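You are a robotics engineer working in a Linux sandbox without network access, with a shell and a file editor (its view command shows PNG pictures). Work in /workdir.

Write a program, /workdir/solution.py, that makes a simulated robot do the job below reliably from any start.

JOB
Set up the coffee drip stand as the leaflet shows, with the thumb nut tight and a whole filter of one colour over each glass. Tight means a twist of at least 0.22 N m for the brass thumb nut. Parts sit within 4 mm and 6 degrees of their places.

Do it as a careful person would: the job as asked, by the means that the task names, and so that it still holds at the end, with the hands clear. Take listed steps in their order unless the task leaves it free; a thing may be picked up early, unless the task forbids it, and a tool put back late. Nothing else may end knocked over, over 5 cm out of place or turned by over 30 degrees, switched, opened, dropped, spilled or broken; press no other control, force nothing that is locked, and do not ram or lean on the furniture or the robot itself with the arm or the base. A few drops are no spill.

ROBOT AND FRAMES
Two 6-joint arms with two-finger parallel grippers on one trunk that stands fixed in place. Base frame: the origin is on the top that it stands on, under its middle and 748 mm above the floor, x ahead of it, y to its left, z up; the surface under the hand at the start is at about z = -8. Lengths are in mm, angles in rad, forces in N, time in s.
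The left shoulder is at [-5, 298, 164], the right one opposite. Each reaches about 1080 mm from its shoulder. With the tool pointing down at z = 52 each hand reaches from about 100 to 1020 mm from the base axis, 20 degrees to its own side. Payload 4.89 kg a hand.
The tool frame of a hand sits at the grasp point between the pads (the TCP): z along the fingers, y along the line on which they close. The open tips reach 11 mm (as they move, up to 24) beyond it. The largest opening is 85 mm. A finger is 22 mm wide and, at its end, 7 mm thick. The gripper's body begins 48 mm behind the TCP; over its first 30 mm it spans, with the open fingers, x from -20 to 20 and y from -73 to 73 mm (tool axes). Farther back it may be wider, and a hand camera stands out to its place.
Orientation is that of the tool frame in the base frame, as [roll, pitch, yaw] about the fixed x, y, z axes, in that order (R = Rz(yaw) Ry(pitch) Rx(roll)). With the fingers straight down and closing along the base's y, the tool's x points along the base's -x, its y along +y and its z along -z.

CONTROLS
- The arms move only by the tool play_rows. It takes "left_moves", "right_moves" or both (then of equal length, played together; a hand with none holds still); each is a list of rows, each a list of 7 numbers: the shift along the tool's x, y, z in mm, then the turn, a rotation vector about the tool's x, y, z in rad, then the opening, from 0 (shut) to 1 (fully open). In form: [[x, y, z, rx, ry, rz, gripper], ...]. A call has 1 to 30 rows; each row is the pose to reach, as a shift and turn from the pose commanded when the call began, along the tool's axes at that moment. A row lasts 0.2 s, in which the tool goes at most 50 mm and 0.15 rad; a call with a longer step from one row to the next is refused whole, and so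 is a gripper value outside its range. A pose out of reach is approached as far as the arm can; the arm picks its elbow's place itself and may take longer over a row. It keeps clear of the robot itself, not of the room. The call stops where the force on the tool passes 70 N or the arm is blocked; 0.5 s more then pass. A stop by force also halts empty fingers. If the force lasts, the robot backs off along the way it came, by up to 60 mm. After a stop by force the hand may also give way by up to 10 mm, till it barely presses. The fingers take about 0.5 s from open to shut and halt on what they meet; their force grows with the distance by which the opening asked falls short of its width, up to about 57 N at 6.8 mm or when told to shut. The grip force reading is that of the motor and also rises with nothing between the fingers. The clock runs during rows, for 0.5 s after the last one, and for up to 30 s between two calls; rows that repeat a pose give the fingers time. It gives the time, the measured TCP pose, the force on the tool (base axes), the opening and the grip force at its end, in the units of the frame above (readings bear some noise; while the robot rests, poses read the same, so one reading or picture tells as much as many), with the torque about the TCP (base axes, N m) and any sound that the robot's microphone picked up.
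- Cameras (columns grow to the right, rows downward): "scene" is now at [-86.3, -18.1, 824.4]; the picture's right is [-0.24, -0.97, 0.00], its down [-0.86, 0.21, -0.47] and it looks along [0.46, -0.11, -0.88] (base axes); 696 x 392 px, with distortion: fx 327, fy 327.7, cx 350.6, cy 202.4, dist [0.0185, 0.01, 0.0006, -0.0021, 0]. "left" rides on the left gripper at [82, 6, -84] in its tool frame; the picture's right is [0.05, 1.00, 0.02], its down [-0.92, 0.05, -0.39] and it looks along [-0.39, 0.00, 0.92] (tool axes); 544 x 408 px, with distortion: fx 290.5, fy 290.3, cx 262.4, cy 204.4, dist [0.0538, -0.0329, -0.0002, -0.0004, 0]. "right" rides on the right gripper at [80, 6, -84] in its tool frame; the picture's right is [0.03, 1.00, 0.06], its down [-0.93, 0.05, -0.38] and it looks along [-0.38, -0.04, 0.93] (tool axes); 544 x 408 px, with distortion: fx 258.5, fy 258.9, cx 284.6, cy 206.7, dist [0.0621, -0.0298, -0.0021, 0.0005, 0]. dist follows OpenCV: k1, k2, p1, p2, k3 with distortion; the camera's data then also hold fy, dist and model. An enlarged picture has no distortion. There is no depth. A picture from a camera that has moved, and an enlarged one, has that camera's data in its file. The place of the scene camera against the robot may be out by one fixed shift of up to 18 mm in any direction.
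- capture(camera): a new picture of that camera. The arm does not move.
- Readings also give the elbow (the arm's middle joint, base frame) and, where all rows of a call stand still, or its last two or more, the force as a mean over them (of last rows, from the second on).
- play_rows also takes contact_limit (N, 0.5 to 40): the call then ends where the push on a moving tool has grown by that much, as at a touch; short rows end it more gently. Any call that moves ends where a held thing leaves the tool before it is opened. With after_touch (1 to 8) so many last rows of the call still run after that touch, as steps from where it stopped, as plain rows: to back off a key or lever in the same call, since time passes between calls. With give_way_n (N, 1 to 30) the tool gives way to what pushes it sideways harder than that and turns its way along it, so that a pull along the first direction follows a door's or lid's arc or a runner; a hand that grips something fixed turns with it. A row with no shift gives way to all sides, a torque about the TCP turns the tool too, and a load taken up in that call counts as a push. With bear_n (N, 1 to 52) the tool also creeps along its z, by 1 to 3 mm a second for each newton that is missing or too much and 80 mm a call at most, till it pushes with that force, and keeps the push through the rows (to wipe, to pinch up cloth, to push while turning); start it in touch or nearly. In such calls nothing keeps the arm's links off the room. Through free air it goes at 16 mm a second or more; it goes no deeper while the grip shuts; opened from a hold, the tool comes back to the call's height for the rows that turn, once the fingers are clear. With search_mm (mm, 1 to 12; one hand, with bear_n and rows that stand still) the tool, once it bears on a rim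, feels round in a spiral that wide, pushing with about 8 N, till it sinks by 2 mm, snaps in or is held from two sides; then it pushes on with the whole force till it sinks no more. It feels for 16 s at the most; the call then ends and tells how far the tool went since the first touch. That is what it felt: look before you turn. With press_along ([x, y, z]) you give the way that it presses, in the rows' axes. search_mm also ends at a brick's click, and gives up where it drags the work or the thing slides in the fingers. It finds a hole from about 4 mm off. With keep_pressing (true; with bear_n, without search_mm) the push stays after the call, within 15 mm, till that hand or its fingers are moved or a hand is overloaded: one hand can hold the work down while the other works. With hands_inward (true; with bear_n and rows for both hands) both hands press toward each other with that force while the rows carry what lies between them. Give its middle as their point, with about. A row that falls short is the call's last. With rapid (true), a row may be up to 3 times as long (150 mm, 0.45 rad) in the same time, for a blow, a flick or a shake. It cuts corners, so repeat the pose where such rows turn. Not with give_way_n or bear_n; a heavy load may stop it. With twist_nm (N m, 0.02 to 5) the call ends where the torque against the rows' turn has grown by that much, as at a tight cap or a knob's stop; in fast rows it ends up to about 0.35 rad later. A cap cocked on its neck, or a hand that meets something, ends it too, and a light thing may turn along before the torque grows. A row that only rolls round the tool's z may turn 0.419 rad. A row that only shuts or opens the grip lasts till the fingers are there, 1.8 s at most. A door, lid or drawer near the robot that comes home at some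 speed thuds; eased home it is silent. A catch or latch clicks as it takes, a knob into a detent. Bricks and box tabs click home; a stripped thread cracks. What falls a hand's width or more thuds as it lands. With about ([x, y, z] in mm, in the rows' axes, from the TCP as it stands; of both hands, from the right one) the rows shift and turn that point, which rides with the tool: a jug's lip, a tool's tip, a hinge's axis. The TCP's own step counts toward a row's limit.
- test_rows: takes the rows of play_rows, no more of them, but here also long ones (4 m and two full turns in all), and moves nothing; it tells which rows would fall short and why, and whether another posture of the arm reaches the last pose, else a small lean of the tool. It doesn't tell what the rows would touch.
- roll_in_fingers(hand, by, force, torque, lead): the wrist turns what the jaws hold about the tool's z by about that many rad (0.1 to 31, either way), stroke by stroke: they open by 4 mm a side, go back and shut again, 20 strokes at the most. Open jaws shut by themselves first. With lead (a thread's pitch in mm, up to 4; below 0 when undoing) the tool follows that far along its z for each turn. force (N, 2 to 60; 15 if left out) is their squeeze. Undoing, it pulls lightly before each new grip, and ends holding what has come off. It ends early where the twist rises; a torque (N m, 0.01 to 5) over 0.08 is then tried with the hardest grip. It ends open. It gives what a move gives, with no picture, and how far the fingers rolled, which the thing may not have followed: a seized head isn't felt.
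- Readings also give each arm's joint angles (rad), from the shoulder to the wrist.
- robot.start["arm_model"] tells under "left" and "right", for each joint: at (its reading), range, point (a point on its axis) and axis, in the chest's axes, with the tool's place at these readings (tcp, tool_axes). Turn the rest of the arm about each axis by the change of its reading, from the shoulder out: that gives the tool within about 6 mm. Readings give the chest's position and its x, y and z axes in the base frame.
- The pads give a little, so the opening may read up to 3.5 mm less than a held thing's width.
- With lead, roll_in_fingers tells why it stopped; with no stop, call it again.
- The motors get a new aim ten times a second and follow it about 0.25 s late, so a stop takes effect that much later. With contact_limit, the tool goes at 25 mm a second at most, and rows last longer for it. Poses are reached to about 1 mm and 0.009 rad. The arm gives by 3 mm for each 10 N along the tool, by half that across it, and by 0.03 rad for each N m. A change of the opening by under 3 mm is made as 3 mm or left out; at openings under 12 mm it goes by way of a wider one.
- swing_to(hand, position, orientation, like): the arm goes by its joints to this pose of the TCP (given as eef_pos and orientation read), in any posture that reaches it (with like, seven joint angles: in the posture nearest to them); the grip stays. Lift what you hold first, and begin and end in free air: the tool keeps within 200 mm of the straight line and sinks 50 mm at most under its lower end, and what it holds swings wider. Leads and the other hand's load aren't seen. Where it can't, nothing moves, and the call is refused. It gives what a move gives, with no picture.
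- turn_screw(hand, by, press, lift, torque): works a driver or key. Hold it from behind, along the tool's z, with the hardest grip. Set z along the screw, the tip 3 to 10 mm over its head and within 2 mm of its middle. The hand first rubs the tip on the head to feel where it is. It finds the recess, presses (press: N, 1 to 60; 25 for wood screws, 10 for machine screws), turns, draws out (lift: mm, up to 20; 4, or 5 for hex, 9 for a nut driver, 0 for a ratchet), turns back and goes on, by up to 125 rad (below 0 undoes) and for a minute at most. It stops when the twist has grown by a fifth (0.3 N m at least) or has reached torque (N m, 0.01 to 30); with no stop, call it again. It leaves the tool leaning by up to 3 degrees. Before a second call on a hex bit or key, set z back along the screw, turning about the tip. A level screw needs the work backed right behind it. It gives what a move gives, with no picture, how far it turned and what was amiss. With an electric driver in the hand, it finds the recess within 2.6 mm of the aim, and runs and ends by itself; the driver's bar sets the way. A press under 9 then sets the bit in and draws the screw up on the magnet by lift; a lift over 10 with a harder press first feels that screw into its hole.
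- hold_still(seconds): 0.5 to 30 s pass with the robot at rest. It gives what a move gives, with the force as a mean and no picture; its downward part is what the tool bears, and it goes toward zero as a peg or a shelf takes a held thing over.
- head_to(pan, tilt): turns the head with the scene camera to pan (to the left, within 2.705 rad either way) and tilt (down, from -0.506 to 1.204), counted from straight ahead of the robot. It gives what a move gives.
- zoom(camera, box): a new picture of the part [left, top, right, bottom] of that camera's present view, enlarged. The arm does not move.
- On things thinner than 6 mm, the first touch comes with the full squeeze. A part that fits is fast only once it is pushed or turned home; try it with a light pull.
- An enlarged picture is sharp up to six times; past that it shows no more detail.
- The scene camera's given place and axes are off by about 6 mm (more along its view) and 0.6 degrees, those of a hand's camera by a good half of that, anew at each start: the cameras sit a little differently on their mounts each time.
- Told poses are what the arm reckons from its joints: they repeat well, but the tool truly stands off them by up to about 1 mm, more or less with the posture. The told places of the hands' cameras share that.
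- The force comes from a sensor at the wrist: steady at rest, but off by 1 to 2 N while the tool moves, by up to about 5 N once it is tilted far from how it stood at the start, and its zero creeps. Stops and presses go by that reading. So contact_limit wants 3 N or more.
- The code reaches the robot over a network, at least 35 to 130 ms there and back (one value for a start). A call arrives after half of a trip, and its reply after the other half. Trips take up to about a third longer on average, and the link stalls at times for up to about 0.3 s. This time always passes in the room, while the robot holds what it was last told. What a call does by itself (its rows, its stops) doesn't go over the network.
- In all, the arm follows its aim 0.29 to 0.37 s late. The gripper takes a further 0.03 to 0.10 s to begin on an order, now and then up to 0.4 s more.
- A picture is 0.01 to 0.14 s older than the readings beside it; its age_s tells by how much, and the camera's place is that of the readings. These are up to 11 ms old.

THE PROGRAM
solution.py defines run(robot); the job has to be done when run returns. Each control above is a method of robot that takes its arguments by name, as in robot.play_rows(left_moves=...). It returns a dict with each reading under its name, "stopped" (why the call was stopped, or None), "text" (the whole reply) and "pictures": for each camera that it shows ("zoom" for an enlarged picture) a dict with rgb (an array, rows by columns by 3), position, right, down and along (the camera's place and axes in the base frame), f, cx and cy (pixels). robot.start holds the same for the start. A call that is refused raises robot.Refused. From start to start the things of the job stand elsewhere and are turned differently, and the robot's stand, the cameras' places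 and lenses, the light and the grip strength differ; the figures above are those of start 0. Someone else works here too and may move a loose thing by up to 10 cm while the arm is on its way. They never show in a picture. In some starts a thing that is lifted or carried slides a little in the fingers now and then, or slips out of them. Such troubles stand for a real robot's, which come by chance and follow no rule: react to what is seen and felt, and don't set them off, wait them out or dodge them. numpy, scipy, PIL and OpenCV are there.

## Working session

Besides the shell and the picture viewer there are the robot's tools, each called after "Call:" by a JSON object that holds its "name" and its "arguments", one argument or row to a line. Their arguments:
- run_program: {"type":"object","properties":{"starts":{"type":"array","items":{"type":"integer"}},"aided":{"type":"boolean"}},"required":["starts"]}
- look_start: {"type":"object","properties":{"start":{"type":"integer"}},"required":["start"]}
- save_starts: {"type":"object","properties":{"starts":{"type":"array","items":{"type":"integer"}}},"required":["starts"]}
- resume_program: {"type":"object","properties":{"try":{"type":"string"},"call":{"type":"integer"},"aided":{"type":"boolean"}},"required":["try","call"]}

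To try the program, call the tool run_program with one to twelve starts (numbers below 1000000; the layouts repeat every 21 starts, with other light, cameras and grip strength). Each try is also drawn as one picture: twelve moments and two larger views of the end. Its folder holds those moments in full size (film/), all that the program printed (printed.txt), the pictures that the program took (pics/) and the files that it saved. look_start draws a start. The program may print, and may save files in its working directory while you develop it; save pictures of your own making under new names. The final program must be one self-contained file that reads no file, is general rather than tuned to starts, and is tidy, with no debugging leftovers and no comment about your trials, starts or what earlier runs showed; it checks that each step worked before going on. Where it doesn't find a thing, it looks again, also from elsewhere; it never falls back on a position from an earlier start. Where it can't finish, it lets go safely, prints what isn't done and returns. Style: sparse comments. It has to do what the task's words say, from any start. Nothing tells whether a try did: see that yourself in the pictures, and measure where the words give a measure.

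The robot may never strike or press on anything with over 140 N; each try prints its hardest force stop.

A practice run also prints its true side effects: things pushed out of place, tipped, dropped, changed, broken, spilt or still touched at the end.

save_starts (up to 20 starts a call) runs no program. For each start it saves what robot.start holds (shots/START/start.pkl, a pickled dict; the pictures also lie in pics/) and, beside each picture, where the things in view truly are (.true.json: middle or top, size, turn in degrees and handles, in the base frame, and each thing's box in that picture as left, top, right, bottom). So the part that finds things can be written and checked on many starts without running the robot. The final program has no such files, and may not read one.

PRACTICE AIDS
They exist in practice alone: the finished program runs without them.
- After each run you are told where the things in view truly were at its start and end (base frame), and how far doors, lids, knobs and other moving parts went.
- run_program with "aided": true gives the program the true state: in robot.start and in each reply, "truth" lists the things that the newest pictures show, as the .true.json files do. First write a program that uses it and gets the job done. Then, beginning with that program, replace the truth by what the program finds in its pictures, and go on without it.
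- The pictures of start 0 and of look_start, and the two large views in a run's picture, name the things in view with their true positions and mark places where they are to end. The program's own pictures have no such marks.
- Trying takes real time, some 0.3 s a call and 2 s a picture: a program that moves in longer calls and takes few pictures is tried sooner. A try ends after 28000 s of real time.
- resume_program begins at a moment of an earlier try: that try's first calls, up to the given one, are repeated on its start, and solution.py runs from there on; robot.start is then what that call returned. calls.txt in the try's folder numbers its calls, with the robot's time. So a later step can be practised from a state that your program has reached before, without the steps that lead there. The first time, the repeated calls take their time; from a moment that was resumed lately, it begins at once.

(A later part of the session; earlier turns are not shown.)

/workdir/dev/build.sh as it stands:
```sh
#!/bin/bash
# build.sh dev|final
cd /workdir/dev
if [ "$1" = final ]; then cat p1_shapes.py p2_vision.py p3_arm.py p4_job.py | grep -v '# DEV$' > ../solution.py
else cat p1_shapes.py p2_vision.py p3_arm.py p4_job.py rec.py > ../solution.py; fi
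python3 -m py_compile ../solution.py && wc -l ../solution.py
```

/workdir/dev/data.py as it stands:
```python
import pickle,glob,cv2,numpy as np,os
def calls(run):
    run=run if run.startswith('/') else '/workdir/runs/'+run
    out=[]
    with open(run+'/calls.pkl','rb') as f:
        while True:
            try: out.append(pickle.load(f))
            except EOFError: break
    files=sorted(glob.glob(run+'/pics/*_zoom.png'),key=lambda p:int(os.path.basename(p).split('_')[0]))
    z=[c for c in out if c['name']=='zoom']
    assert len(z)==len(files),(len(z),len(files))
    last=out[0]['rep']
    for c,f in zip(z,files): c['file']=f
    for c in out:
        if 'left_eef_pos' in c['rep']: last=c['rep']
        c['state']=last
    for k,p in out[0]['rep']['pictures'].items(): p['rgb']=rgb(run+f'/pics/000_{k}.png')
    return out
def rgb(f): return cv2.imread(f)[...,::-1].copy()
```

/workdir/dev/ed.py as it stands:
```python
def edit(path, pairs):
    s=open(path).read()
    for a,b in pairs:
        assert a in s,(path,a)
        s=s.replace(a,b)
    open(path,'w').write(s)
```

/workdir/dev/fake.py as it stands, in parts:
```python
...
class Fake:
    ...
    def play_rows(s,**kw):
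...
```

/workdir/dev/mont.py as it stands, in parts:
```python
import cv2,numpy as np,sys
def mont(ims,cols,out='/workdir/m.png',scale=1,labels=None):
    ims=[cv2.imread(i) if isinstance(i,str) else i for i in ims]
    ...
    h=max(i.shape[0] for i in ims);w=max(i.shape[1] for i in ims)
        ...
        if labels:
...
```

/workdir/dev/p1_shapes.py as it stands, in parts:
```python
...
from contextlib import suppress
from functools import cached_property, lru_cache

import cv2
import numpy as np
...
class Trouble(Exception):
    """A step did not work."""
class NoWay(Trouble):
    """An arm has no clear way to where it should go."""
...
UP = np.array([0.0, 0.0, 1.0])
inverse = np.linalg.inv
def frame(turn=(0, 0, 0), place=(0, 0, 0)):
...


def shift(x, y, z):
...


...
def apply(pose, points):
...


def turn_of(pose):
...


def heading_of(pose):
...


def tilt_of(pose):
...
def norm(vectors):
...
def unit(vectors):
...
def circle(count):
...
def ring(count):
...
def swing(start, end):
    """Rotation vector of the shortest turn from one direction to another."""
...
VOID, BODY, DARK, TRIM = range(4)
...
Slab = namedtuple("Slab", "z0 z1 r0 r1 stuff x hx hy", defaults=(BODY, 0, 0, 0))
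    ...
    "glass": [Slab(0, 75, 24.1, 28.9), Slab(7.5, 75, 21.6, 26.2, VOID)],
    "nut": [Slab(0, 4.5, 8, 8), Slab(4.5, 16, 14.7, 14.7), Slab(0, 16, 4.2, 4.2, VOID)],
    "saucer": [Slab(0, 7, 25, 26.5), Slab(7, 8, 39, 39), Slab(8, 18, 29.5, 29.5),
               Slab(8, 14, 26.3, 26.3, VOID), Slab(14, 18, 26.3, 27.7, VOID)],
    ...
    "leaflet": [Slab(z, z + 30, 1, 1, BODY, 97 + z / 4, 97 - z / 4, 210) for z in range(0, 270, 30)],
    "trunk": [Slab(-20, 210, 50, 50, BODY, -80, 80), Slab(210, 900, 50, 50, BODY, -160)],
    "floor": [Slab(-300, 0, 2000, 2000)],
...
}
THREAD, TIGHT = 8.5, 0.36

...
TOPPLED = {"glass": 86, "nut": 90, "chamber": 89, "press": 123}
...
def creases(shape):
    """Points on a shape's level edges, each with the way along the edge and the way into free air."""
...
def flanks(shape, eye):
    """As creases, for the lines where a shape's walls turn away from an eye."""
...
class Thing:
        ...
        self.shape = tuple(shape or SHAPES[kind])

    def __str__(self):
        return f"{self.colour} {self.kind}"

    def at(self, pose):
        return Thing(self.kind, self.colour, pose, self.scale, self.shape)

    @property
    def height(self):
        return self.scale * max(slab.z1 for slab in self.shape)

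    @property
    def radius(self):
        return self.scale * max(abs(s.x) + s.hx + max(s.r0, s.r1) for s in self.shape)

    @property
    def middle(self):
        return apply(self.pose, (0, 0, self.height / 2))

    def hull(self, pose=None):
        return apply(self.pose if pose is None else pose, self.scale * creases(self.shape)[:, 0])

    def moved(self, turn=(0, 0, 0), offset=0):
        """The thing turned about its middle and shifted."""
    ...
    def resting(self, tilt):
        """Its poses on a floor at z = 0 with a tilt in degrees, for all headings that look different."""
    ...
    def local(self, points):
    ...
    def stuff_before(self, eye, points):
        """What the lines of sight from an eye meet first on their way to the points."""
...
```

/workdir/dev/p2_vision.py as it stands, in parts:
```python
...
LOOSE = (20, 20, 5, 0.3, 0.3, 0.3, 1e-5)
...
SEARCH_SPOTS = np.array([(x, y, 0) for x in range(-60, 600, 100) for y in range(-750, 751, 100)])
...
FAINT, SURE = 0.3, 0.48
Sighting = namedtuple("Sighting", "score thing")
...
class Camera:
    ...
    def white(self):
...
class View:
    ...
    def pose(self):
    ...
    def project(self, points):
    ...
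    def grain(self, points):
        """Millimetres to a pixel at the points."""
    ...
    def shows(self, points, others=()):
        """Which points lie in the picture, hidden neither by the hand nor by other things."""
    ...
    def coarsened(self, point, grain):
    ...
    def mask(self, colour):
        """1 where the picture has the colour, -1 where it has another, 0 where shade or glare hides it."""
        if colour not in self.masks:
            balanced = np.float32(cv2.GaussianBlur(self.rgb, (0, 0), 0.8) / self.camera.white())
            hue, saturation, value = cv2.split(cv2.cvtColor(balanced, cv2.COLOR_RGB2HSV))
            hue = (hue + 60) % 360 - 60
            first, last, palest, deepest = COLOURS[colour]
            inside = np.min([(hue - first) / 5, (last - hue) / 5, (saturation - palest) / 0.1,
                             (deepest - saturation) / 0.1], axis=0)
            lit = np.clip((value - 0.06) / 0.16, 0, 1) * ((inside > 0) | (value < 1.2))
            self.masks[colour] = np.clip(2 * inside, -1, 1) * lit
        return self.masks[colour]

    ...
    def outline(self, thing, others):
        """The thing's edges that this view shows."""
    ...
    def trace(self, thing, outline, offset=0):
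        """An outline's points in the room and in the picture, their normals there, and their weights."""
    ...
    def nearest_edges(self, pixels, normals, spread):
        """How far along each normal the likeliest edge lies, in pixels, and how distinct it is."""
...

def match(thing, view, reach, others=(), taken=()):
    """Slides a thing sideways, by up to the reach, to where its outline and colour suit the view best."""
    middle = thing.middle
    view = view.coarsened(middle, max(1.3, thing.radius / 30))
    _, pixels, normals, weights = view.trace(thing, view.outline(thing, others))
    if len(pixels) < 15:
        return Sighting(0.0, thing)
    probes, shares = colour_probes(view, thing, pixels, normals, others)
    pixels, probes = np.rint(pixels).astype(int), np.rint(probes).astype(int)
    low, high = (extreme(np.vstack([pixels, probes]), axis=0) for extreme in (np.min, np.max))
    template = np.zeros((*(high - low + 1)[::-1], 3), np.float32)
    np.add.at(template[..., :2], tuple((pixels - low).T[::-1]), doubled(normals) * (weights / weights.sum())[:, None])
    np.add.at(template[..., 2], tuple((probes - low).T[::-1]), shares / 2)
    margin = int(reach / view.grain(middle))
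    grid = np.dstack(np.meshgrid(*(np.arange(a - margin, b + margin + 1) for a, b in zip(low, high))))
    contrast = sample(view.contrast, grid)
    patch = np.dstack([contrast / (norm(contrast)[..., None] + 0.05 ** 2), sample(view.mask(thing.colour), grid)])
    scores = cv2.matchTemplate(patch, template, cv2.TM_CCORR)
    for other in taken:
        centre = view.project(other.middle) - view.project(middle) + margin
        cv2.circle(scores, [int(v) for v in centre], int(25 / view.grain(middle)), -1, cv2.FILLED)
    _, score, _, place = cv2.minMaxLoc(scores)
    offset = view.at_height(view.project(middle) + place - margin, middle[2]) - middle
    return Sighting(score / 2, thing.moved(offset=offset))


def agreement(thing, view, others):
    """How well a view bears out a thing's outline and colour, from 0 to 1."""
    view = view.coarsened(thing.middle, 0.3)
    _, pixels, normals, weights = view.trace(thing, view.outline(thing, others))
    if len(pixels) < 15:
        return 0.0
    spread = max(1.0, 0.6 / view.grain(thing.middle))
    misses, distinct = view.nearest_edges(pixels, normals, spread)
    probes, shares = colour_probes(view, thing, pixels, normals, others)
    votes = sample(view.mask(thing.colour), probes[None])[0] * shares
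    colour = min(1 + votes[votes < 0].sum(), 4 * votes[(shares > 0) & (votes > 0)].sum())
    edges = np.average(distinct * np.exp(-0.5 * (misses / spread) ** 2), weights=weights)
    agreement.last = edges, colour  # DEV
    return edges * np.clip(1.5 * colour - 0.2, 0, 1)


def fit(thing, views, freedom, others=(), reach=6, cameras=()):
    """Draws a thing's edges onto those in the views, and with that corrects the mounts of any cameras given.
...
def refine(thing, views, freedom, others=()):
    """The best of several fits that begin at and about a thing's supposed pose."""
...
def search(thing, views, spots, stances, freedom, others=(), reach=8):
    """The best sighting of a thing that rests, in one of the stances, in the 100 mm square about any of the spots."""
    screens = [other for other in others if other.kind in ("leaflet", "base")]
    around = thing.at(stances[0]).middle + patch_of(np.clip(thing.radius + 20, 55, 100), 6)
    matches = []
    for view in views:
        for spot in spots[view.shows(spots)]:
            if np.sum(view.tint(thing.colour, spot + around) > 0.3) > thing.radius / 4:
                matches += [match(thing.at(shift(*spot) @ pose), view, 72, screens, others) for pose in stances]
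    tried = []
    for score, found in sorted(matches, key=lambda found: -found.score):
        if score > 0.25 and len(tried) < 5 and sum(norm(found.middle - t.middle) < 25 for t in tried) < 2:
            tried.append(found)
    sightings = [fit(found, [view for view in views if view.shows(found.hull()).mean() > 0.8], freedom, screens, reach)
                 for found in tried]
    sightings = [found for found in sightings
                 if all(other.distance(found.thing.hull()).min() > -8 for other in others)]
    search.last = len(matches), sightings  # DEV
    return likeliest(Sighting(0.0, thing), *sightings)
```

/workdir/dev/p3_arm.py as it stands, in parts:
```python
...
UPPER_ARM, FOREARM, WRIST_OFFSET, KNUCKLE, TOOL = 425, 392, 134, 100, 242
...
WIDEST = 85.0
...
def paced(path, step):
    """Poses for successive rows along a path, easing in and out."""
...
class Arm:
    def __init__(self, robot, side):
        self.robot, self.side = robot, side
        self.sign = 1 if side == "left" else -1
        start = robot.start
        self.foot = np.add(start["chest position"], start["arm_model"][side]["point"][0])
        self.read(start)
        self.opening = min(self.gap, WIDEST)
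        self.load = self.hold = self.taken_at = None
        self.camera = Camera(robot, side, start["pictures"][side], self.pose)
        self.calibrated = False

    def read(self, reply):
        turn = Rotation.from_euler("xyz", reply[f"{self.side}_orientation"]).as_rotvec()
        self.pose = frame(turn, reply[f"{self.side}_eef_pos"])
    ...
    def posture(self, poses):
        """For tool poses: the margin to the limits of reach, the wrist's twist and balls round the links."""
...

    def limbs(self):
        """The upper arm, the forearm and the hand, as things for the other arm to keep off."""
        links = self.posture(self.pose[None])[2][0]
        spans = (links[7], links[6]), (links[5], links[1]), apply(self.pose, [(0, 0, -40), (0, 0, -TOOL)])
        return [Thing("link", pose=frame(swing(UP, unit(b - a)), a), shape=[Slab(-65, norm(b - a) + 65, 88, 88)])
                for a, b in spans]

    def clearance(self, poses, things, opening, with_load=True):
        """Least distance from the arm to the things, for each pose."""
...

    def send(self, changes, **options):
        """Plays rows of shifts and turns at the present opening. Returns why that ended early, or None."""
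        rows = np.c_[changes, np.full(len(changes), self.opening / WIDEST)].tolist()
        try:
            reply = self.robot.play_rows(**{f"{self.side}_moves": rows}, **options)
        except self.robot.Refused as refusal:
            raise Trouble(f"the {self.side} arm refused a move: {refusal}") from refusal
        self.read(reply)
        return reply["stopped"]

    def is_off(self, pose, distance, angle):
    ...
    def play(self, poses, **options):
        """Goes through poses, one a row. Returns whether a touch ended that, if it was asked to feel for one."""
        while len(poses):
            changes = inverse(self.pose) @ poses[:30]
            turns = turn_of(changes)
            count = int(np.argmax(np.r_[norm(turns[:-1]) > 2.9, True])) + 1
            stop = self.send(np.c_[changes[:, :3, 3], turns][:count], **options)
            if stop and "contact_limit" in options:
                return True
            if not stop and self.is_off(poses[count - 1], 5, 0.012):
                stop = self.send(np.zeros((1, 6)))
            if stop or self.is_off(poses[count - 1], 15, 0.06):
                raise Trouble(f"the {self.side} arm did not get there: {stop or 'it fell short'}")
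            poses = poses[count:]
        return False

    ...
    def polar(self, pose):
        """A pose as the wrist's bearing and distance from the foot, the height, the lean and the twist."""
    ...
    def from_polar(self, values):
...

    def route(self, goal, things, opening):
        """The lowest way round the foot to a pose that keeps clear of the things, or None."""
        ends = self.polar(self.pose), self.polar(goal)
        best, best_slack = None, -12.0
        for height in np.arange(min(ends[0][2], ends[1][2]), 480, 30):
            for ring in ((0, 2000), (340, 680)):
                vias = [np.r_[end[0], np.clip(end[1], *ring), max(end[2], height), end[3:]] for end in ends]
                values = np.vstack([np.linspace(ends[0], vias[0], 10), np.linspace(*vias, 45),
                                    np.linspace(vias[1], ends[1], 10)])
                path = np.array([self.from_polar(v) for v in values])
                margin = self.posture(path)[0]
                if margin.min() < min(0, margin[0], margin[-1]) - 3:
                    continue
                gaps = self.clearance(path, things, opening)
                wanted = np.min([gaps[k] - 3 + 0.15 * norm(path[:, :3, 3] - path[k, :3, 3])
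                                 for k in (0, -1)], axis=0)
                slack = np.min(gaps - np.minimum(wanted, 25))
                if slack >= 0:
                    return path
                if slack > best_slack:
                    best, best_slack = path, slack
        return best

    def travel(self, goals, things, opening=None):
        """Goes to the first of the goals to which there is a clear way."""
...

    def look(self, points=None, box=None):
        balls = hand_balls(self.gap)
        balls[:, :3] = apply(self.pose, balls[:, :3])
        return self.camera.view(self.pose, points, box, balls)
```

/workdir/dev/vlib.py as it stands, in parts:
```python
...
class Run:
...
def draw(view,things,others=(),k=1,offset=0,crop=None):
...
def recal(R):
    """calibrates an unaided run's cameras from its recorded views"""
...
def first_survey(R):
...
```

```bash
cd /workdir/dev; cat > t_c.py <<'E'
from vlib import *
R=Run('015_start13'); recal(R); views=first_survey(R)
g=Thing('glass','clear',None,R.scale); z=R.base.pose[2,3]+3
spots=SEARCH_SPOTS+z*UP; st=g.resting(86)
def edges(self, eye):
    rows = np.vstack([creases(self.shape), flanks(self.shape, self.local(eye))])
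    beside = apply(self.pose, self.scale * (rows[:, 0] + 0.3 * rows[:, 2]))
    rows = rows[(self.stuff_before(eye, beside) == VOID)|(rows[:,0,2]>74.9)]
    return rows[:, 0], rows[:, 1]
if len(sys.argv)>1: Thing.edges=edges
def allround(thing,view,n=6):
    view=view.coarsened(thing.middle,1.3)
    _, pixels, normals, weights = view.trace(thing, view.outline(thing, ()))
    if len(pixels)<15: return 0,0
    misses, distinct = view.nearest_edges(pixels, normals, 1.5)
    e=distinct*np.exp(-.5*(misses/1.5)**2)
    d=unit(pixels-view.project(thing.middle))
    W=(d@ring(8)[:,:2].T>.85)*weights[:,None]
    s=e@W/(W.sum(0)+1e-6)
    return s.min(),s.mean()
t=time.time(); M=[]
for v in views:
    for spot in spots[v.shows(spots)]:
        M+=[(match(g.at(shift(*spot)@p),v,72),v) for p in st]
M=[(m,v,allround(m.thing,v)) for m,v in M if m.score>.35]
print(len(M),time.time()-t)
M.sort(key=lambda m:-m[2][0])
K=[]
for i,(m,v,a) in enumerate(M):
    near=norm(m.thing.middle[:2]-(284,673))<20
    if all(norm(m.thing.middle-k[0].thing.middle)>50 for k in K) or near: K.append((m,v,a))
    if near: print('true rank',i,len(K),a,m.score); break
print([(k[0].thing.middle[:2].round().tolist(),round(k[2][0],2)) for k in K[:40]])
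mont([draw(v,[m.thing],k=1,crop=200) for m,v,a in K[:39]+K[-1:]],8)
E
python3 t_c.py & python3 t_c.py 1 > o1.txt; wait; cat o1.txt
```

```text
4622 60.39393758773804
true rank 0 1 (np.float64(0.5051549770564825), np.float64(0.5938279333169385)) 0.4444230794906616
[([283.0, 679.0], np.float64(0.51))]
4452 60.108489751815796
true rank 0 1 (np.float64(0.4403117267525836), np.float64(0.5149443257121602)) 0.35429245233535767
[([281.0, 677.0], np.float64(0.44))]
```

View /workdir/m.png

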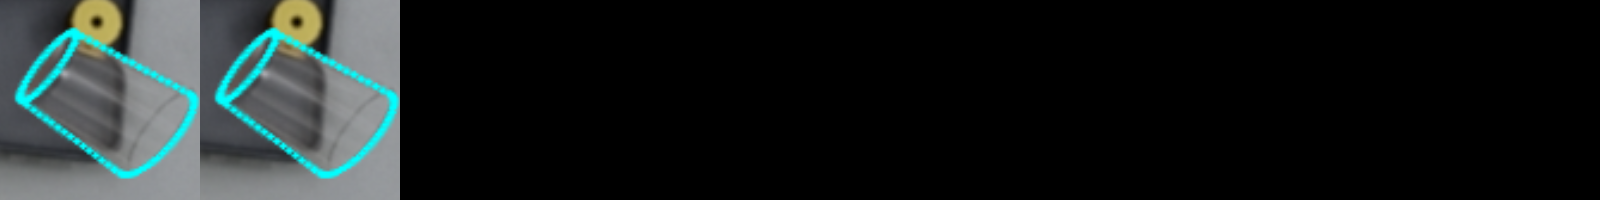

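```bash
cd /workdir; grep -m3 -n "would meet\|fell short\|fall short" runs/015_start6/log.txt | cut -c1-700; grep -m2 -n "would meet\|fell short\|fall short" runs/015_start15/log.txt | cut -c1-700; cd dev; cat p1_shapes.py p2_vision.py p3_arm.py > ../solution.py; cat >> ../solution.py <<'E'
def run(robot):
    import time
    for side in ('left','right'):
      arm=Arm(robot,side)
      for vals in ([0.3*arm.sign,450,200,0,0,2.4],[0.3*arm.sign,450,200,0,0,-2.4],[-0.8*arm.sign,600,150,0.2,0,2.4],[-1.6*arm.sign,420,200,0,0,0],[1.25*arm.sign,520,340,0,0,0]):
        goal=arm.from_polar(vals); path=arm.route(goal,[],85)
        if path is None: print('none'); continue
        poses=paced(path,44); poses=poses[np.linspace(0,len(poses)-1,min(30,len(poses))).round().astype(int)]
        ch=inverse(arm.pose)@poses
        t=time.time()
        try:
            r=robot.test_rows(**{side+'_moves':np.c_[ch[:,:3,3],turn_of(ch),np.ones(len(ch))].tolist()})
            print(side,vals,len(poses),round(time.time()-t,2),{k:v for k,v in r.items() if k!='pictures'})
        except robot.Refused as e: print('refused',e)
        if vals[1]==450: 
            arm.travel([shift(0,0,140)@goal],[])
E
```

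```text
135:135 t=268.9 real=394 play_rows send<play<travel<pick [wooden bridge] {'left_moves': 10} [180.4, -273.6, 128.4] gap 57.3 sq 0.1 F[0.2, 0.3, 1.1] T[-0.02, 0.01, 0.01] {'left hand out of reach, approached as far as the arm can': 'row 9 (row 9: the arm would meet the other arm; short by 29.0 mm and 0.0 rad)'}
144:144 t=299.5 real=423 play_rows send<play<travel<pick [wooden bridge] {'left_moves': 10} [179.7, -274.8, 122.4] gap 57.3 sq 0.1 F[-1.0, 0.0, 0.9] T[0.03, -0.15, -0.02] {'left hand out of reach, approached as far as the arm can': 'row 9 (row 9: the arm would meet the other arm; short by 22.0 mm and 0.0 rad)'}
154:154 t=331.4 real=454 play_rows send<play<travel<pick [wooden bridge] {'left_moves': 10} [179.2, -275.3, 122.0] gap 57.3 sq 0.1 F[-0.7, 0.3, 0.7] T[-0.05, -0.12, -0.01] {'left hand out of reach, approached as far as the arm can': 'row 9 (row 9: the arm would meet the other arm; short by 22.0 mm and 0.0 rad)'}
306:306 t=556.7 real=839 play_rows send<play<travel<go_view [green lid] {'right_moves': 21} [-27.6, -76.3, 290.5] gap 14.7 sq 24.6 F[-0.5, -0.5, -1.5] T[0.06, -0.07, 0.03] {'right hand out of reach, approached as far as the arm can': "row 7 (row 7: the arm would meet the robot's body; short by 30.0 mm and 0.035 rad)"}
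320:320 t=582.9 real=872 play_rows send<play<travel<go_view [green lid] {'right_moves': 20} [-26.6, -62.5, 291.6] gap 14.4 sq 21.4 F[-0.3, -0.5, -0.9] T[0.06, -0.04, 0.03] {'right hand out of reach, approached as far as the arm can': "row 7 (row 7: the arm would meet the robot's body; short by 19.0 mm and 0.017 rad)"}
```

Call:
{"name": "run_program", "arguments": {
  "starts": [7],
  "aided": true
}}

```text
start 7: the program ran to its end; ended at 28 s after 16 calls; force stops 0; side effects: none; picture: runs/019_start7/film.png
truly, at the start (base frame, mm): phin stand base middle [383.0, 234.0, 61.0], turned 8.0 degrees; filter bridge middle [192.0, 179.0, 0.0], turned -85.0 degrees; green phin saucer middle [280.0, -5.0, 15.0], turned 102.0 degrees; green phin chamber middle [123.0, -86.0, 19.0], turned -8.0 degrees; green phin press middle [288.0, -136.0, 12.0], turned 97.0 degrees; green phin lid middle [211.0, -181.0, 12.0], turned -152.0 degrees; tasting glass middle [275.0, 655.0, 35.0], turned -26.0 degrees; red phin saucer middle [233.0, 429.0, 7.0], turned -81.0 degrees; red phin chamber middle [204.0, 587.0, 23.0], turned 22.0 degrees; red phin press middle [263.0, 566.0, 11.0], turned -3.0 degrees; tasting glass middle [158.0, -266.0, 35.0], turned -29.0 degrees; brass thumb nut middle [299.0, 459.0, 6.0], turned -125.0 degrees; drip stand leaflet middle [643.0, 191.0, 127.0], turned -87.0 degrees
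truly, at the end (base frame, mm): phin stand base middle [383.0, 234.0, 61.0], turned 8.0 degrees; filter bridge middle [192.0, 179.0, 0.0], turned -85.0 degrees; green phin saucer middle [280.0, -5.0, 15.0], turned 102.0 degrees; green phin chamber middle [123.0, -86.0, 19.0], turned -8.0 degrees; green phin press middle [288.0, -136.0, 12.0], turned 97.0 degrees; green phin lid middle [211.0, -181.0, 12.0], turned -152.0 degrees; tasting glass middle [275.0, 655.0, 35.0], turned -26.0 degrees; red phin chamber middle [204.0, 587.0, 23.0], turned 22.0 degrees; red phin press middle [263.0, 566.0, 11.0], turned -3.0 degrees; red phin lid middle [195.0, 520.0, 12.0], turned 78.0 degrees; tasting glass middle [158.0, -266.0, 35.0], turned -29.0 degrees; yellow t-shirt middle [579.0, 678.0, 41.0], its own corners (two of the hem, then the upper outer ends) [[651.0, 629.0, -4.0], [625.0, 690.0, -4.0], [560.0, 789.0, -5.0], [658.0, 710.0, -5.0]], the middle of its top edge [584.0, 733.0, 66.0], 12% lying open; slate parts tray middle [241.0, 535.0, 0.0], turned -81.0 degrees
, 'lies_open': 0.12, 'neck': [584.0, 733.0, 66.0]}, {'name': 'slate parts tray', 'centre': [241.0, 535.0, 0.0], 'size': [312.0, 168.0, 11.0], 'yaw': -81.0, 'tilt': 0, 'foot_top_z': [-6.0, 6.0]}]}
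right [-1.25, 520, 340, 0, 0, 0] 12 0.31 {'stopped': None, 'text': 'every row is in reach', 'every row is in reach': '', 'truth': [{'name': 'phin stand base', 'centre': [383.0, 234.0, 61.0], 'size': [256.0, 108.0, 134.0], 'yaw': 8.0, 'tilt': 0, 'foot_top_z': [-6.0, 128.0]}, {'name': 'filter bridge', 'centre': [192.0, 179.0, 0.0], 'size': [236.0, 83.0, 12.0], 'yaw': -85.0, 'tilt': 0, 'foot_top_z': [-6.0, 6.0]}, {'name': 'green phin saucer', 'centre': [280.0, -5.0, 15.0], 'size': [77.0, 77.0, 18.0], 'yaw': 102.0, 'tilt': 0, 'foot_top_z': [6.0, 24.0]}, {'name': 'green phin chamber', 'centre': [123.0, -86.0, 19.0], 'size': [50.0, 50.0, 49.0], 'yaw': -8.0, 'tilt': 0, 'foot_top_z': [-6.0, 44.0]}, {'name': 'green phin press', 'centre': [288.0, -136.0, 12.0], 'size': [44.0, 44.0, 27.0], 'yaw': 97.0, 'tilt': 0, 'foot_top_z': [-2.0, 25.0]}, {'name': 'green phin lid', 'centre': [211.0, -181.0, 12.0], 'size': [56.0, 56.0, 28.0], 'yaw': -152.0, 'tilt': 0, 'foot_top_z': [-2.0, 26.0]}, {'name': 'tasting glass', 'centre': [275.0, 655.0, 35.0], 'size': [57.0, 57.0, 74.0], 'yaw': -26.0, 'tilt': 0, 'foot_top_z': [-2.0, 72.0]}, {'name': 'red phin saucer', 'centre': [233.0, 429.0, 7.0], 'size': [77.0, 77.0, 18.0], 'yaw': -81.0, 'tilt': 0, 'foot_top_z': [-2.0, 16.0]}, {'name': 'red phin chamber', 'centre': [204.0, 587.0, 23.0], 'size': [50.0, 50.0, 49.0], 'yaw': 22.0, 'tilt': 0, 'foot_top_z': [-2.0, 47.0]}, {'name': 'red phin press', 'centre': [263.0, 566.0, 11.0], 'size': [44.0, 44.0, 27.0], 'yaw': -3.0, 'tilt': 0, 'foot_top_z': [-2.0, 25.0]}, {'name': 'tasting glass', 'centre': [158.0, -266.0, 35.0], 'size': [57.0, 57.0, 74.0], 'yaw': -29.0, 'tilt': 0, 'foot_top_z': [-2.0, 72.0]}, {'name': 'brass thumb nut', 'centre': [299.0, 459.0, 6.0], 'size': [30.0, 30.0, 16.0], 'yaw': -125.0, 'tilt': 0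, 'foot_top_z': [-2.0, 14.0]}, {'name': 'yellow t-shirt', 'centre': [579.0, 678.0, 41.0], 'corners': [[528.0, 579.0, 20.0], [688.0, 604.0, 8.0], [602.0, 790.0, 3.0], [458.0, 716.0, 0.0]], 'top_z': 114.0, 'own_corners': [[651.0, 629.0, -4.0], [625.0, 690.0, -4.0], [560.0, 789.0, -5.0], [658.0, 710.0, -5.0]], 'lies_open': 0.12, 'neck': [584.0, 733.0, 66.0]}, {'name': 'slate parts tray', 'centre': [241.0, 535.0, 0.0], 'size': [312.0, 168.0, 11.0], 'yaw': -81.0, 'tilt': 0, 'foot_top_z': [-6.0, 6.0]}]}
```

```bash
cd /workdir; dev/build.sh dev; sed "s/, 'truth'.*//" runs/019_start7/printed.txt | cut -c1-420
```

```text
1412 ../solution.py
left [0.3, 450, 200, 0, 0, 2.4] 21 0.12 {'stopped': None, 'text': 'every row is in reach', 'every row is in reach': ''
left [0.3, 450, 200, 0, 0, -2.4] 30 0.2 {'stopped': None, 'text': 'left hand would fall short: row 20, 21, 22, 23, 24, 25, 26, 27, 28, 29, 30 (row 20: joint 6 at its end (1 is at the shoulder); short by 3.0 mm and 2.042 rad; another posture of the arm reaches the last pose)', 'left hand would fall short': 'row 20, 21, 22, 23, 24, 25, 26, 27, 28, 29, 30 (row 20: joint 6 at its end (1 is at the shoulder); short by 3.0 
left [-0.8, 600, 150, 0.2, 0, 2.4] 29 0.76 {'stopped': None, 'text': 'left hand would fall short: row 21, 22, 23, 24, 25, 26, 27, 28, 29 (row 21: the arm would meet the other arm; short by 12.0 mm and 0.07 rad; no clear posture reaches the last pose from here; it does with the tool turned by [0.017, -0.524, -0.07] rad about the base axes)', 'left hand would fall short': 'row 21, 22, 23, 24, 25, 26, 27, 28, 29 (row 21
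left [-1.6, 420, 200, 0, 0, 0] 21 0.13 {'stopped': None, 'text': "left hand would fall short: row 21 (row 21: the arm would meet the robot's body; short by 14.0 mm and 0.017 rad; no clear posture reaches the last pose from here; it does with the tool turned by [0.017, 0.524, 0.0] rad about the base axes)", 'left hand would fall short': "row 21 (row 21: the arm would meet the robot's body; short by 14.0 mm and 0.017 r
left [1.25, 520, 340, 0, 0, 0] 26 0.19 {'stopped': None, 'text': 'left hand would fall short: row 24 (row 24: joint 6 at its end (1 is at the shoulder); short by 13.0 mm and 3.613 rad; another posture of the arm reaches the last pose)', 'left hand would fall short': 'row 24 (row 24: joint 6 at its end (1 is at the shoulder); short by 13.0 mm and 3.613 rad; another posture of the arm reaches the last pose)'
right [-0.3, 450, 200, 0, 0, 2.4] 18 0.1 {'stopped': None, 'text': 'every row is in reach', 'every row is in reach': ''
right [-0.3, 450, 200, 0, 0, -2.4] 30 0.44 {'stopped': None, 'text': 'right hand would fall short: row 20, 21, 22, 23, 24, 25, 26, 27, 28, 29, 30 (row 20: joint 6 at its end (1 is at the shoulder); short by 4.0 mm and 2.653 rad; another posture of the arm reaches the last pose)', 'right hand would fall short': 'row 20, 21, 22, 23, 24, 25, 26, 27, 28, 29, 30 (row 20: joint 6 at its end (1 is at the shoulder); short by
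right [0.8, 600, 150, 0.2, 0, 2.4] 30 0.26 {'stopped': None, 'text': 'right hand would fall short: row 16, 17, 18, 19, 20, 21, 22, 23, 24, 25, 26, 27, 28, 29, 30 (row 16: joint 6 at its end (1 is at the shoulder); short by 16.0 mm and 2.81 rad; another posture of the arm reaches the last pose)', 'right hand would fall short': 'row 16, 17, 18, 19, 20, 21, 22, 23, 24, 25, 26, 27, 28, 29, 30 (row 16: joint 6 at its end 
right [1.6, 420, 200, 0, 0, 0] 30 0.24 {'stopped': None, 'text': 'right hand would fall short: row 22, 30 (row 22: joint 6 at its end (1 is at the shoulder); short by 15.0 mm and 3.508 rad; no clear posture reaches the last pose from here; it does with the tool turned by [0.0, 0.262, 0.0] rad about the base axes)', 'right hand would fall short': 'row 22, 30 (row 22: joint 6 at its end (1 is at the shoulder); short by
right [-1.25, 520, 340, 0, 0, 0] 12 0.31 {'stopped': None, 'text': 'every row is in reach', 'every row is in reach': ''
```

```bash
cd /workdir/dev; cat > t_c.py <<'E'
from vlib import *
R=Run('015_start3'); recal(R)
Z=[c for c in R.Z if c['tag']=='brass nut' and 'confirm' in c['stack']]
br=Thing('bridge','wooden',shift(0,0,112*R.scale)@R.base.pose,R.scale)
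LEVEL=(20,20,5,.03,.03,.3,1e-5)
ims=[]
for c in Z:
    v=R.view(c)
    nut=Thing('nut','brass',shift(386.4,177.5,130.3) if c['n']<240 else shift(384.2,178.6,121.7),R.scale)
    if c['n']>195 and c['n']<240: nut=nut.moved(offset=np.array([-2,.8,0]))
    print(c['n'],c['stack'][2:4],'ray',np.degrees(np.arccos(unit(v.eye-nut.middle)[2])).round(),'grain',v.grain(nut.middle).round(2))
    for nm,f in (('fit',fit(nut,[v],LOOSE,[br],0)),('fit6',fit(nut,[v],LOOSE,[br],6)),('refine',refine(nut,[v],LOOSE,[br])),('level',refine(nut,[v],LEVEL,[br]))):
        agreement(f.thing,v,[br])
        print('    ',nm,round(f.score,2),(f.thing.middle-nut.middle).round(1),round(np.degrees(tilt_of(f.thing.pose))),np.round(agreement.last,2))
    ims.append(draw(v,[f.thing],[br],crop=300))
    px=v.project(apply(f.thing.pose,[[9,0,16.6]])).astype(int)[0]; print('    top',v.rgb[px[1],px[0]],v.camera.white())
mont(ims,5,labels=[c['n'] for c in Z])
E
python3 t_c.py
```

```text
178 ['inspect', 'confirm'] ray 0.0 grain 0.16
     fit 0.0 [-0.3  0.   1.9] 4 [0.94 0.08]
     fit6 0.0 [-0.3  0.   1.9] 4 [0.94 0.08]
     refine 0.13 [-0.6  0.7  2.3] 4 [0.94 0.23]
     level 0.0 [-0.8  0.1  1.8] 0 [0.95 0.07]
    top [254 255 200] [209. 207. 195.]
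179 ['inspect', 'confirm'] ray 0.0 grain 0.78
     fit 0.0 [-0.6  0.2  5.3] 0 [0.94 0.  ]
     fit6 0.0 [-0.6  0.2  5.3] 0 [0.94 0.  ]
     refine 0.0 [-0.6  0.2  5.3] 0 [0.94 0.  ]
     level 0.0 [-0.6  0.2  5.3] 0 [0.93 0.  ]
    top [255 255 209] [208. 207. 194.]
181 ['inspect', 'confirm'] ray 18.0 grain 0.15
     fit 0.62 [-0.9  0.2 -0.1] 1 [0.88 0.61]
     fit6 0.62 [-0.9  0.2 -0.1] 1 [0.88 0.61]
     refine 0.82 [ 1.7 -0.6 -2.3] 15 [0.82 0.82]
     level 0.65 [-1.   0.2  0.1] 1 [0.89 0.62]
    top [234 182  56] [208. 207. 194.]
183 ['inspect', 'confirm'] ray 23.0 grain 0.15
     fit 0.63 [-0.6  0.2 -0.9] 2 [0.9 0.6]
     fit6 0.63 [-0.6  0.2 -0.9] 2 [0.9 0.6]
     refine 0.72 [ 3.2 -0.8 -2.3] 23 [0.72 0.81]
     level 0.62 [-0.7  0.2 -0.8] 1 [0.88 0.6 ]
    top [205 157  46] [208. 206. 194.]
184 ['is_still_there', 'confirm'] ray 23.0 grain 0.46
     fit 0.52 [-0.7 -0.  -0.7] 2 [0.81 0.57]
     fit6 0.51 [-0.7  0.  -0.6] 2 [0.81 0.55]
     refine 0.71 [ 2.7 -0.6 -0.6] 22 [0.71 0.83]
     level 0.59 [-1.   0.2 -0.3] 1 [0.79 0.63]
    top [199 150  43] [208. 206. 194.]
203 ['inspect', 'confirm'] ray 0.0 grain 0.15
     fit 0.34 [-0.4 -0.1  1.7] 0 [0.95 0.37]
     fit6 0.34 [-0.4 -0.1  1.7] 0 [0.95 0.37]
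     refine 0.9 [-0.1  0.4  1.8] 4 [0.94 0.77]
     level 0.34 [-0.4 -0.1  1.7] 0 [0.95 0.37]
    top [255 255 190] [208. 206. 194.]
248 ['inspect', 'confirm'] ray 0.0 grain 0.16
     fit 0.85 [-0.1  0.1  2.7] 4 [0.95 0.73]
     fit6 0.85 [-0.1  0.1  2.7] 4 [0.95 0.73]
     refine 0.85 [-0.1  0.1  2.7] 4 [0.95 0.73]
     level 0.7 [-0.5 -0.2  2.5] 0 [0.95 0.62]
    top [230 187  62] [207. 205. 193.]
```

View /workdir/m.png

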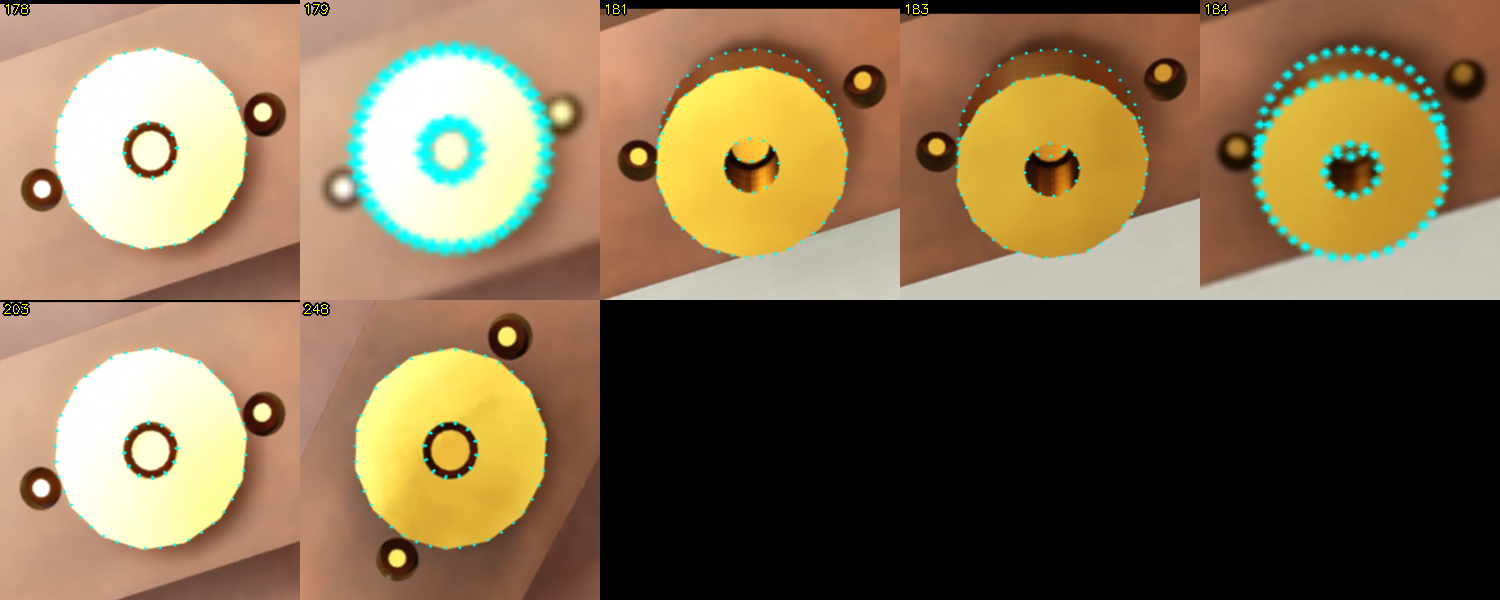

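```bash
cd /workdir/dev; mkdir -p old/v015; cp p*.py old/v015/; cat > e1.py <<'E'
from ed import edit
edit('p1_shapes.py',[
('''    "nut": [Slab(0, 4.5, 8, 8), Slab(4.5, 16, 14.7, 14.7), Slab(0, 16, 4.2, 4.2, VOID)],
''','''    "nut": [Slab(0, 4.5, 8, 8, TRIM), Slab(4.5, 15, 14.8, 14.8, TRIM), Slab(15, 16, 14.8, 14.8),
            Slab(0, 16, 4.2, 4.2, VOID)],
'''),
('Slab(210, 900, 50, 50, BODY, -160)','Slab(210, 900, 35, 35, BODY, -90, 85)'),
('THREAD, TIGHT = 8.5, 0.36','THREAD, TIGHT = 8.5, 0.35'),
('''    def hull(self, pose=None):''','''    @property
    def toppled(self):
        return tilt_of(self.pose) > 0.8

    def hull(self, pose=None):'''),
])
edit('p2_vision.py',[
('''            lit = np.clip((value''','''            if colour == "brass":
                inside[(self.rgb[..., 1] > 250) & (value > 1.08)] = 1
            lit = np.clip((value'''),
('def match(thing, view, reach, others=(), taken=()):','def match(thing, view, reach, others):'),
('''    scores = cv2.matchTemplate(patch, template, cv2.TM_CCORR)
    for other in taken:
        centre = view.project(other.middle) - view.project(middle) + margin
        cv2.circle(scores, [int(v) for v in centre], int(25 / view.grain(middle)), -1, cv2.FILLED)
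    _, score, _, place = cv2.minMaxLoc(scores)
''','''    _, score, _, place = cv2.minMaxLoc(cv2.matchTemplate(patch, template, cv2.TM_CCORR))
'''),
('def agreement(thing, view, others):','def agreement(thing, view, others, tolerance=0.6):'),
('view.coarsened(thing.middle, 0.3)','view.coarsened(thing.middle, tolerance / 2)'),
('max(1.0, 0.6 / view.grain(thing.middle))','max(1.0, tolerance / view.grain(thing.middle))'),
('''    edges = np.average(distinct * np.exp(-0.5 * (misses / spread) ** 2), weights=weights)
''','''    hits = weights * distinct * np.exp(-0.5 * (misses / spread) ** 2)
    edges = hits.sum() / weights.sum()
    if thing.toppled:
        # Half of such an outline is found at any corner, so the faintest side counts.
        sides = unit(pixels - view.project(thing.middle)) @ ring(8)[:, :2].T > 0.85
        edges = min(edges, 1.4 * np.min((hits @ sides + 0.4) / (weights @ sides + 1)))
'''),
('''                matches += [match(thing.at(shift(*spot) @ pose), view, 72, screens, others) for pose in stances]
    tried = []
    for score, found in sorted(matches, key=lambda found: -found.score):
        if score > 0.25 and len(tried) < 5 and sum(norm(found.middle - t.middle) < 25 for t in tried) < 2:
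            tried.append(found)
''','''                for stance in stances:
                    score, found = match(thing.at(shift(*spot) @ stance), view, 72, screens, others)
                    if found.toppled and score > 0.25:
                        score = score > 0.34 and view.shows(found.hull()).all() and agreement(found, view, screens, 2)
                    matches.append(Sighting(score, found))
    tried = []
    for score, found in sorted(matches, key=lambda found: -found.score):
        if score > 0.25 and len(tried) < 5 and sum(norm(found.middle - t.middle) < 25 for t in tried) < 2:
            tried.append(found)
'''),
])
E
python3 - <<'E'
s=open('/workdir/dev/e1.py').read()
# keep the 'taken' logic of match
a=s.index("('def match(thing"); b=s.index("('def agreement")
s=s[:a]+s[b:]
s=s.replace("""                    if found.toppled and score > 0.25:
                        score = score > 0.34 and view.shows(found.hull()).all() and agreement(found, view, screens, 2)
""","""                    if found.toppled:
                        whole = score > FAINT and view.shows(found.hull()).all()
                        score = agreement(found, view, screens, 2.0) if whole else 0.0
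""")
open('/workdir/dev/e1.py','w').write(s)
E
python3 e1.py; cat > e2.py <<'E'
from ed import edit
edit('p1_shapes.py',[('from functools import cached_property, lru_cache\n','from functools import cached_property, lru_cache\nfrom itertools import chain, islice\n')])
s=open('p3_arm.py').read()
a=s.index('    def route(self'); b=s.index('    def look(self')
s=s[:a]+'''    def routes(self, goal, things, opening):
        """Ways round the foot to a pose: the lowest that keep well clear of the things, then the narrow ones."""
        ends = self.polar(self.pose), self.polar(goal)
        lanes, narrow = [(0, 2000), (340, 680), (290, 310)], []
        for height in np.arange(min(ends[0][2], ends[1][2]), 480, 30):
            for lane in tuple(lanes):
                vias = [np.r_[end[0], np.clip(end[1], *lane), max(end[2], height), end[3:]] for end in ends]
                values = np.vstack([np.linspace(ends[0], vias[0], 12), np.linspace(*vias, 45),
                                    np.linspace(vias[1], ends[1], 12)])
                path = np.array([self.from_polar(v) for v in values])
                margin = self.posture(path)[0]
                if margin.min() < min(0, margin[0], margin[-1]) - 3:
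                    continue
                gaps = self.clearance(path, things, opening)
                wanted = np.min([gaps[k] - 3 + 0.15 * norm(path[:, :3, 3] - path[k, :3, 3])
                                 for k in (0, -1)], axis=0)
                slack = np.min(gaps - np.minimum(wanted, 25))
                if slack >= 0:
                    lanes.remove(lane)
                    yield path
                elif slack > -12:
                    narrow.append((slack, path))
        yield from (path for _, path in sorted(narrow, key=lambda way: -way[0])[:2])

    def travel(self, goals, things, opening=None):
        """Goes to the first of the goals to which there is a clear way."""
        opening = self.opening if opening is None else min(opening, WIDEST)
        ways = (paced(path, 36.0 if self.load else 44.0)
                for goal in goals for path in self.routes(goal, things, max(opening, self.gap)))
        first = next(ways, None)
        if first is None:
            raise NoWay(f"there is no clear way for the {self.side} arm")
        self.opening = opening
        self.play(next(filter(self.can_follow, chain([first], islice(ways, 12))), first))

'''+s[b:]
open('p3_arm.py','w').write(s)
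edit('p3_arm.py',[
('''        self.calibrated = False
''','''        self.calibrated = False
        self.rests = np.array([self.from_polar([self.sign * bearing, 520, 340, 0, 0, -0.3 * self.sign])
                               for bearing in np.linspace(1.25, -1.25, 11)])
'''),
('''    def limbs(self):
        """The upper arm, the forearm and the hand, as things for the other arm to keep off."""
        links = self.posture(self.pose[None])[2][0]
        spans = (links[7], links[6]), (links[5], links[1]), apply(self.pose, [(0, 0, -40), (0, 0, -TOOL)])
        return [Thing("link", pose=frame(swing(UP, unit(b - a)), a), shape=[Slab(-65, norm(b - a) + 65, 88, 88)])
''','''    def limbs(self, pose):
        """The upper arm, the forearm and the hand, as things for the other arm to keep off."""
        links = self.posture(pose[None])[2][0]
        spans = (links[7], links[6]), (links[5], links[1]), apply(pose, [(0, 0, -40), (0, 0, -TOOL)])
        return [Thing("link", pose=frame(swing(UP, unit(b - a)), a), shape=[Slab(-85, norm(b - a) + 65, 108, 108)])
'''),
('''    def send(self, changes, **options):
        """Plays rows of shifts and turns at the present opening. Returns why that ended early, or None."""
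        rows = np.c_[changes, np.full(len(changes), self.opening / WIDEST)].tolist()
        try:
            reply = self.robot.play_rows(**{f"{self.side}_moves": rows}, **options)
''','''    def moves(self, changes):
        return {f"{self.side}_moves": np.c_[changes, np.full(len(changes), self.opening / WIDEST)].tolist()}

    def changes_to(self, poses):
        """Shifts and turns to as many of the poses as one call can take."""
        changes = inverse(self.pose) @ poses[:30]
        turns = turn_of(changes)
        return np.c_[changes[:, :3, 3], turns][:np.argmax(np.r_[norm(turns[:-1]) > 2.9, True]) + 1]

    def can_follow(self, poses):
        return "fall short" not in self.robot.test_rows(**self.moves(self.changes_to(poses)))["text"]

    def send(self, changes, **options):
        """Plays rows of shifts and turns at the present opening. Returns why that ended early, or None."""
        try:
            reply = self.robot.play_rows(**self.moves(changes), **options)
'''),
('''            changes = inverse(self.pose) @ poses[:30]
            turns = turn_of(changes)
            count = int(np.argmax(np.r_[norm(turns[:-1]) > 2.9, True])) + 1
            stop = self.send(np.c_[changes[:, :3, 3], turns][:count], **options)
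            if stop and "contact_limit" in options:
                return True
            if not stop and self.is_off(poses[count - 1], 5, 0.012):
                stop = self.send(np.zeros((1, 6)))
            if stop or self.is_off(poses[count - 1], 15, 0.06):
                raise Trouble(f"the {self.side} arm did not get there: {stop or 'it fell short'}")
            poses = poses[count:]
''','''            changes = self.changes_to(poses)
            goal, poses = poses[len(changes) - 1], poses[len(changes):]
            stop = self.send(changes, **options)
            if stop and "contact_limit" in options:
                return True
            if not stop and self.is_off(goal, 5, 0.012):
                stop = self.send(np.zeros((1, 6)))
            if stop or self.is_off(goal, 15, 0.06):
                raise Trouble(f"the {self.side} arm did not get there: {stop or 'it fell short'}")
'''),
])
E
python3 e2.py; grep -n "def search" -A28 p2_vision.py
```

```text
308:def search(thing, views, spots, stances, freedom, others=(), reach=8):
309-    """The best sighting of a thing that rests, in one of the stances, in the 100 mm square about any of the spots."""
310-    screens = [other for other in others if other.kind in ("leaflet", "base")]
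311-    around = thing.at(stances[0]).middle + patch_of(np.clip(thing.radius + 20, 55, 100), 6)
312-    matches = []
313-    for view in views:
314-        for spot in spots[view.shows(spots)]:
315-            if np.sum(view.tint(thing.colour, spot + around) > 0.3) > thing.radius / 4:
316-                for stance in stances:
317-                    score, found = match(thing.at(shift(*spot) @ stance), view, 72, screens, others)
318-                    if found.toppled:
319-                        whole = score > FAINT and view.shows(found.hull()).all()
320-                        score = agreement(found, view, screens, 2.0) if whole else 0.0
321-                    matches.append(Sighting(score, found))
322-    tried = []
323-    for score, found in sorted(matches, key=lambda found: -found.score):
324-        if score > 0.25 and len(tried) < 5 and sum(norm(found.middle - t.middle) < 25 for t in tried) < 2:
325-            tried.append(found)
326-    sightings = [fit(found, [view for view in views if view.shows(found.hull()).mean() > 0.8], freedom, screens, reach)
327-                 for found in tried]
328-    sightings = [found for found in sightings
329-                 if all(other.distance(found.thing.hull()).min() > -8 for other in others)]
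330-    search.last = len(matches), sightings  # DEV
331-    return likeliest(Sighting(0.0, thing), *sightings)
```

```bash
cd /workdir/dev; python3 - <<'E'
from ed import edit
edit('p1_shapes.py',[('return tilt_of(self.pose) > 0.8','return self.kind in TOPPLED and tilt_of(self.pose) > 0.8')])
E
cat > t_c.py <<'E'
from vlib import *
import re
for name in sys.argv[1:]:
    R=Run(name); recal(R); out=open(f'/workdir/runs/{name}/out.txt').read()
    res=[]
    for i,c in enumerate(R.Z):
        if c['stack'][2]=='pick':
            m=re.search(r'  pick '+c['tag']+r' \S+ \[(.*?)\]',out); col,kind=c['tag'].split()
            if kind=='bridge' or not m: continue
            t=Thing(kind,col,None,R.scale); t.pose=shift(*np.array(m.group(1).split(),float)+(1,0,-t.height/2))
            f=refine(t,[R.view(R.Z[i-1]),R.view(c)],LOOSE)
            res.append(f"{kind} {f.score:.2f} {heading_of(f.thing.pose):.3f}")
    print(res)
E
python3 t_c.py 015_start3 015_start19 &
cat > t_d.py <<'E'
from vlib import *
R=Run('015_start20'); recal(R); views=first_survey(R)
nut=Thing('nut','brass',None,R.scale); spots=SEARCH_SPOTS+(R.base.pose[2,3]+3)*UP
for tilt in (0,90):
    search(nut,views,spots,nut.resting(tilt),LOOSE); print([(round(s.score,2),s.thing.middle.round()) for s in search.last[1]])
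import re
out=open('/workdir/runs/015_start20/out.txt').read()
print(re.findall(r'.*find_parts brass.*',out))
p=np.array(re.findall(r'find_parts brass nut \S+ \[(.*?)\]',out)[-1].split(),float)[None]
ims=[];lab=[]
for c in R.Z:
  if 'survey' in c['stack']:
    v=R.view(c)
    if v.shows(p)[0]:
        c0=v.project(p)[0]; r=90/v.grain(p[0]); z=125/r
        ims.append(cv2.warpAffine(v.rgb[...,::-1],np.float32([[z,0,125-c0[0]*z],[0,z,125-c0[1]*z]]),(250,250),flags=cv2.INTER_CUBIC)); lab.append(f"{c['n']} {c['kw']['camera']}")
v=R.view([c for c in R.Z if c['tag']=='brass nut' and c['stack'][2]=='pick'][0]); ims.append(cv2.resize(v.rgb[...,::-1],(250,190))); lab.append('false')
mont(ims,5,labels=lab)
E
python3 t_d.py; wait
```

```text
['glass 0.79 -0.000', 'glass 0.00 0.000', 'glass 0.00 0.000', 'nut 0.91 -0.000', 'nut 0.00 0.000', 'saucer 0.79 -0.000', 'saucer 0.75 0.003', 'chamber 0.86 0.003', 'chamber 0.89 0.000', 'press 0.88 0.001', 'press 0.92 0.001', 'lid 0.91 -0.000', 'lid 0.92 0.000']
['glass 0.78 -0.002', 'glass 0.00 0.000', 'nut 0.87 0.000', 'saucer 0.83 0.001', 'saucer 0.79 0.000', 'chamber 0.79 -0.000', 'chamber 0.83 -0.001', 'press 0.89 0.000', 'press 0.90 -0.000', 'lid 0.94 -0.000', 'lid 0.93 0.001']
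[(np.float64(0.49), array([317., 603.,  10.])), (np.float64(0.49), array([317., 603.,  10.])), (np.float64(0.29), array([ 570., -614.,    7.])), (np.float64(0.18), array([599., 692.,   8.])), (np.float64(0.18), array([599., 692.,   8.]))]
[(np.float64(0.08), array([395., 243.,  10.])), (np.float64(0.08), array([395., 243.,  10.])), (np.float64(0.05), array([312., 613.,   2.])), (np.float64(0.13), array([317., 610.,   9.])), (np.float64(0.14), array([ 172., -563.,   14.]))]
['  find_parts brass nut 0.56 [ 153.8 -617.6   11.1] tilt 90 ', '  find_parts brass nut 0.79 [317.1 603.5  11.2] tilt 9 d [ -43.6 1169.6    2.7]']
```

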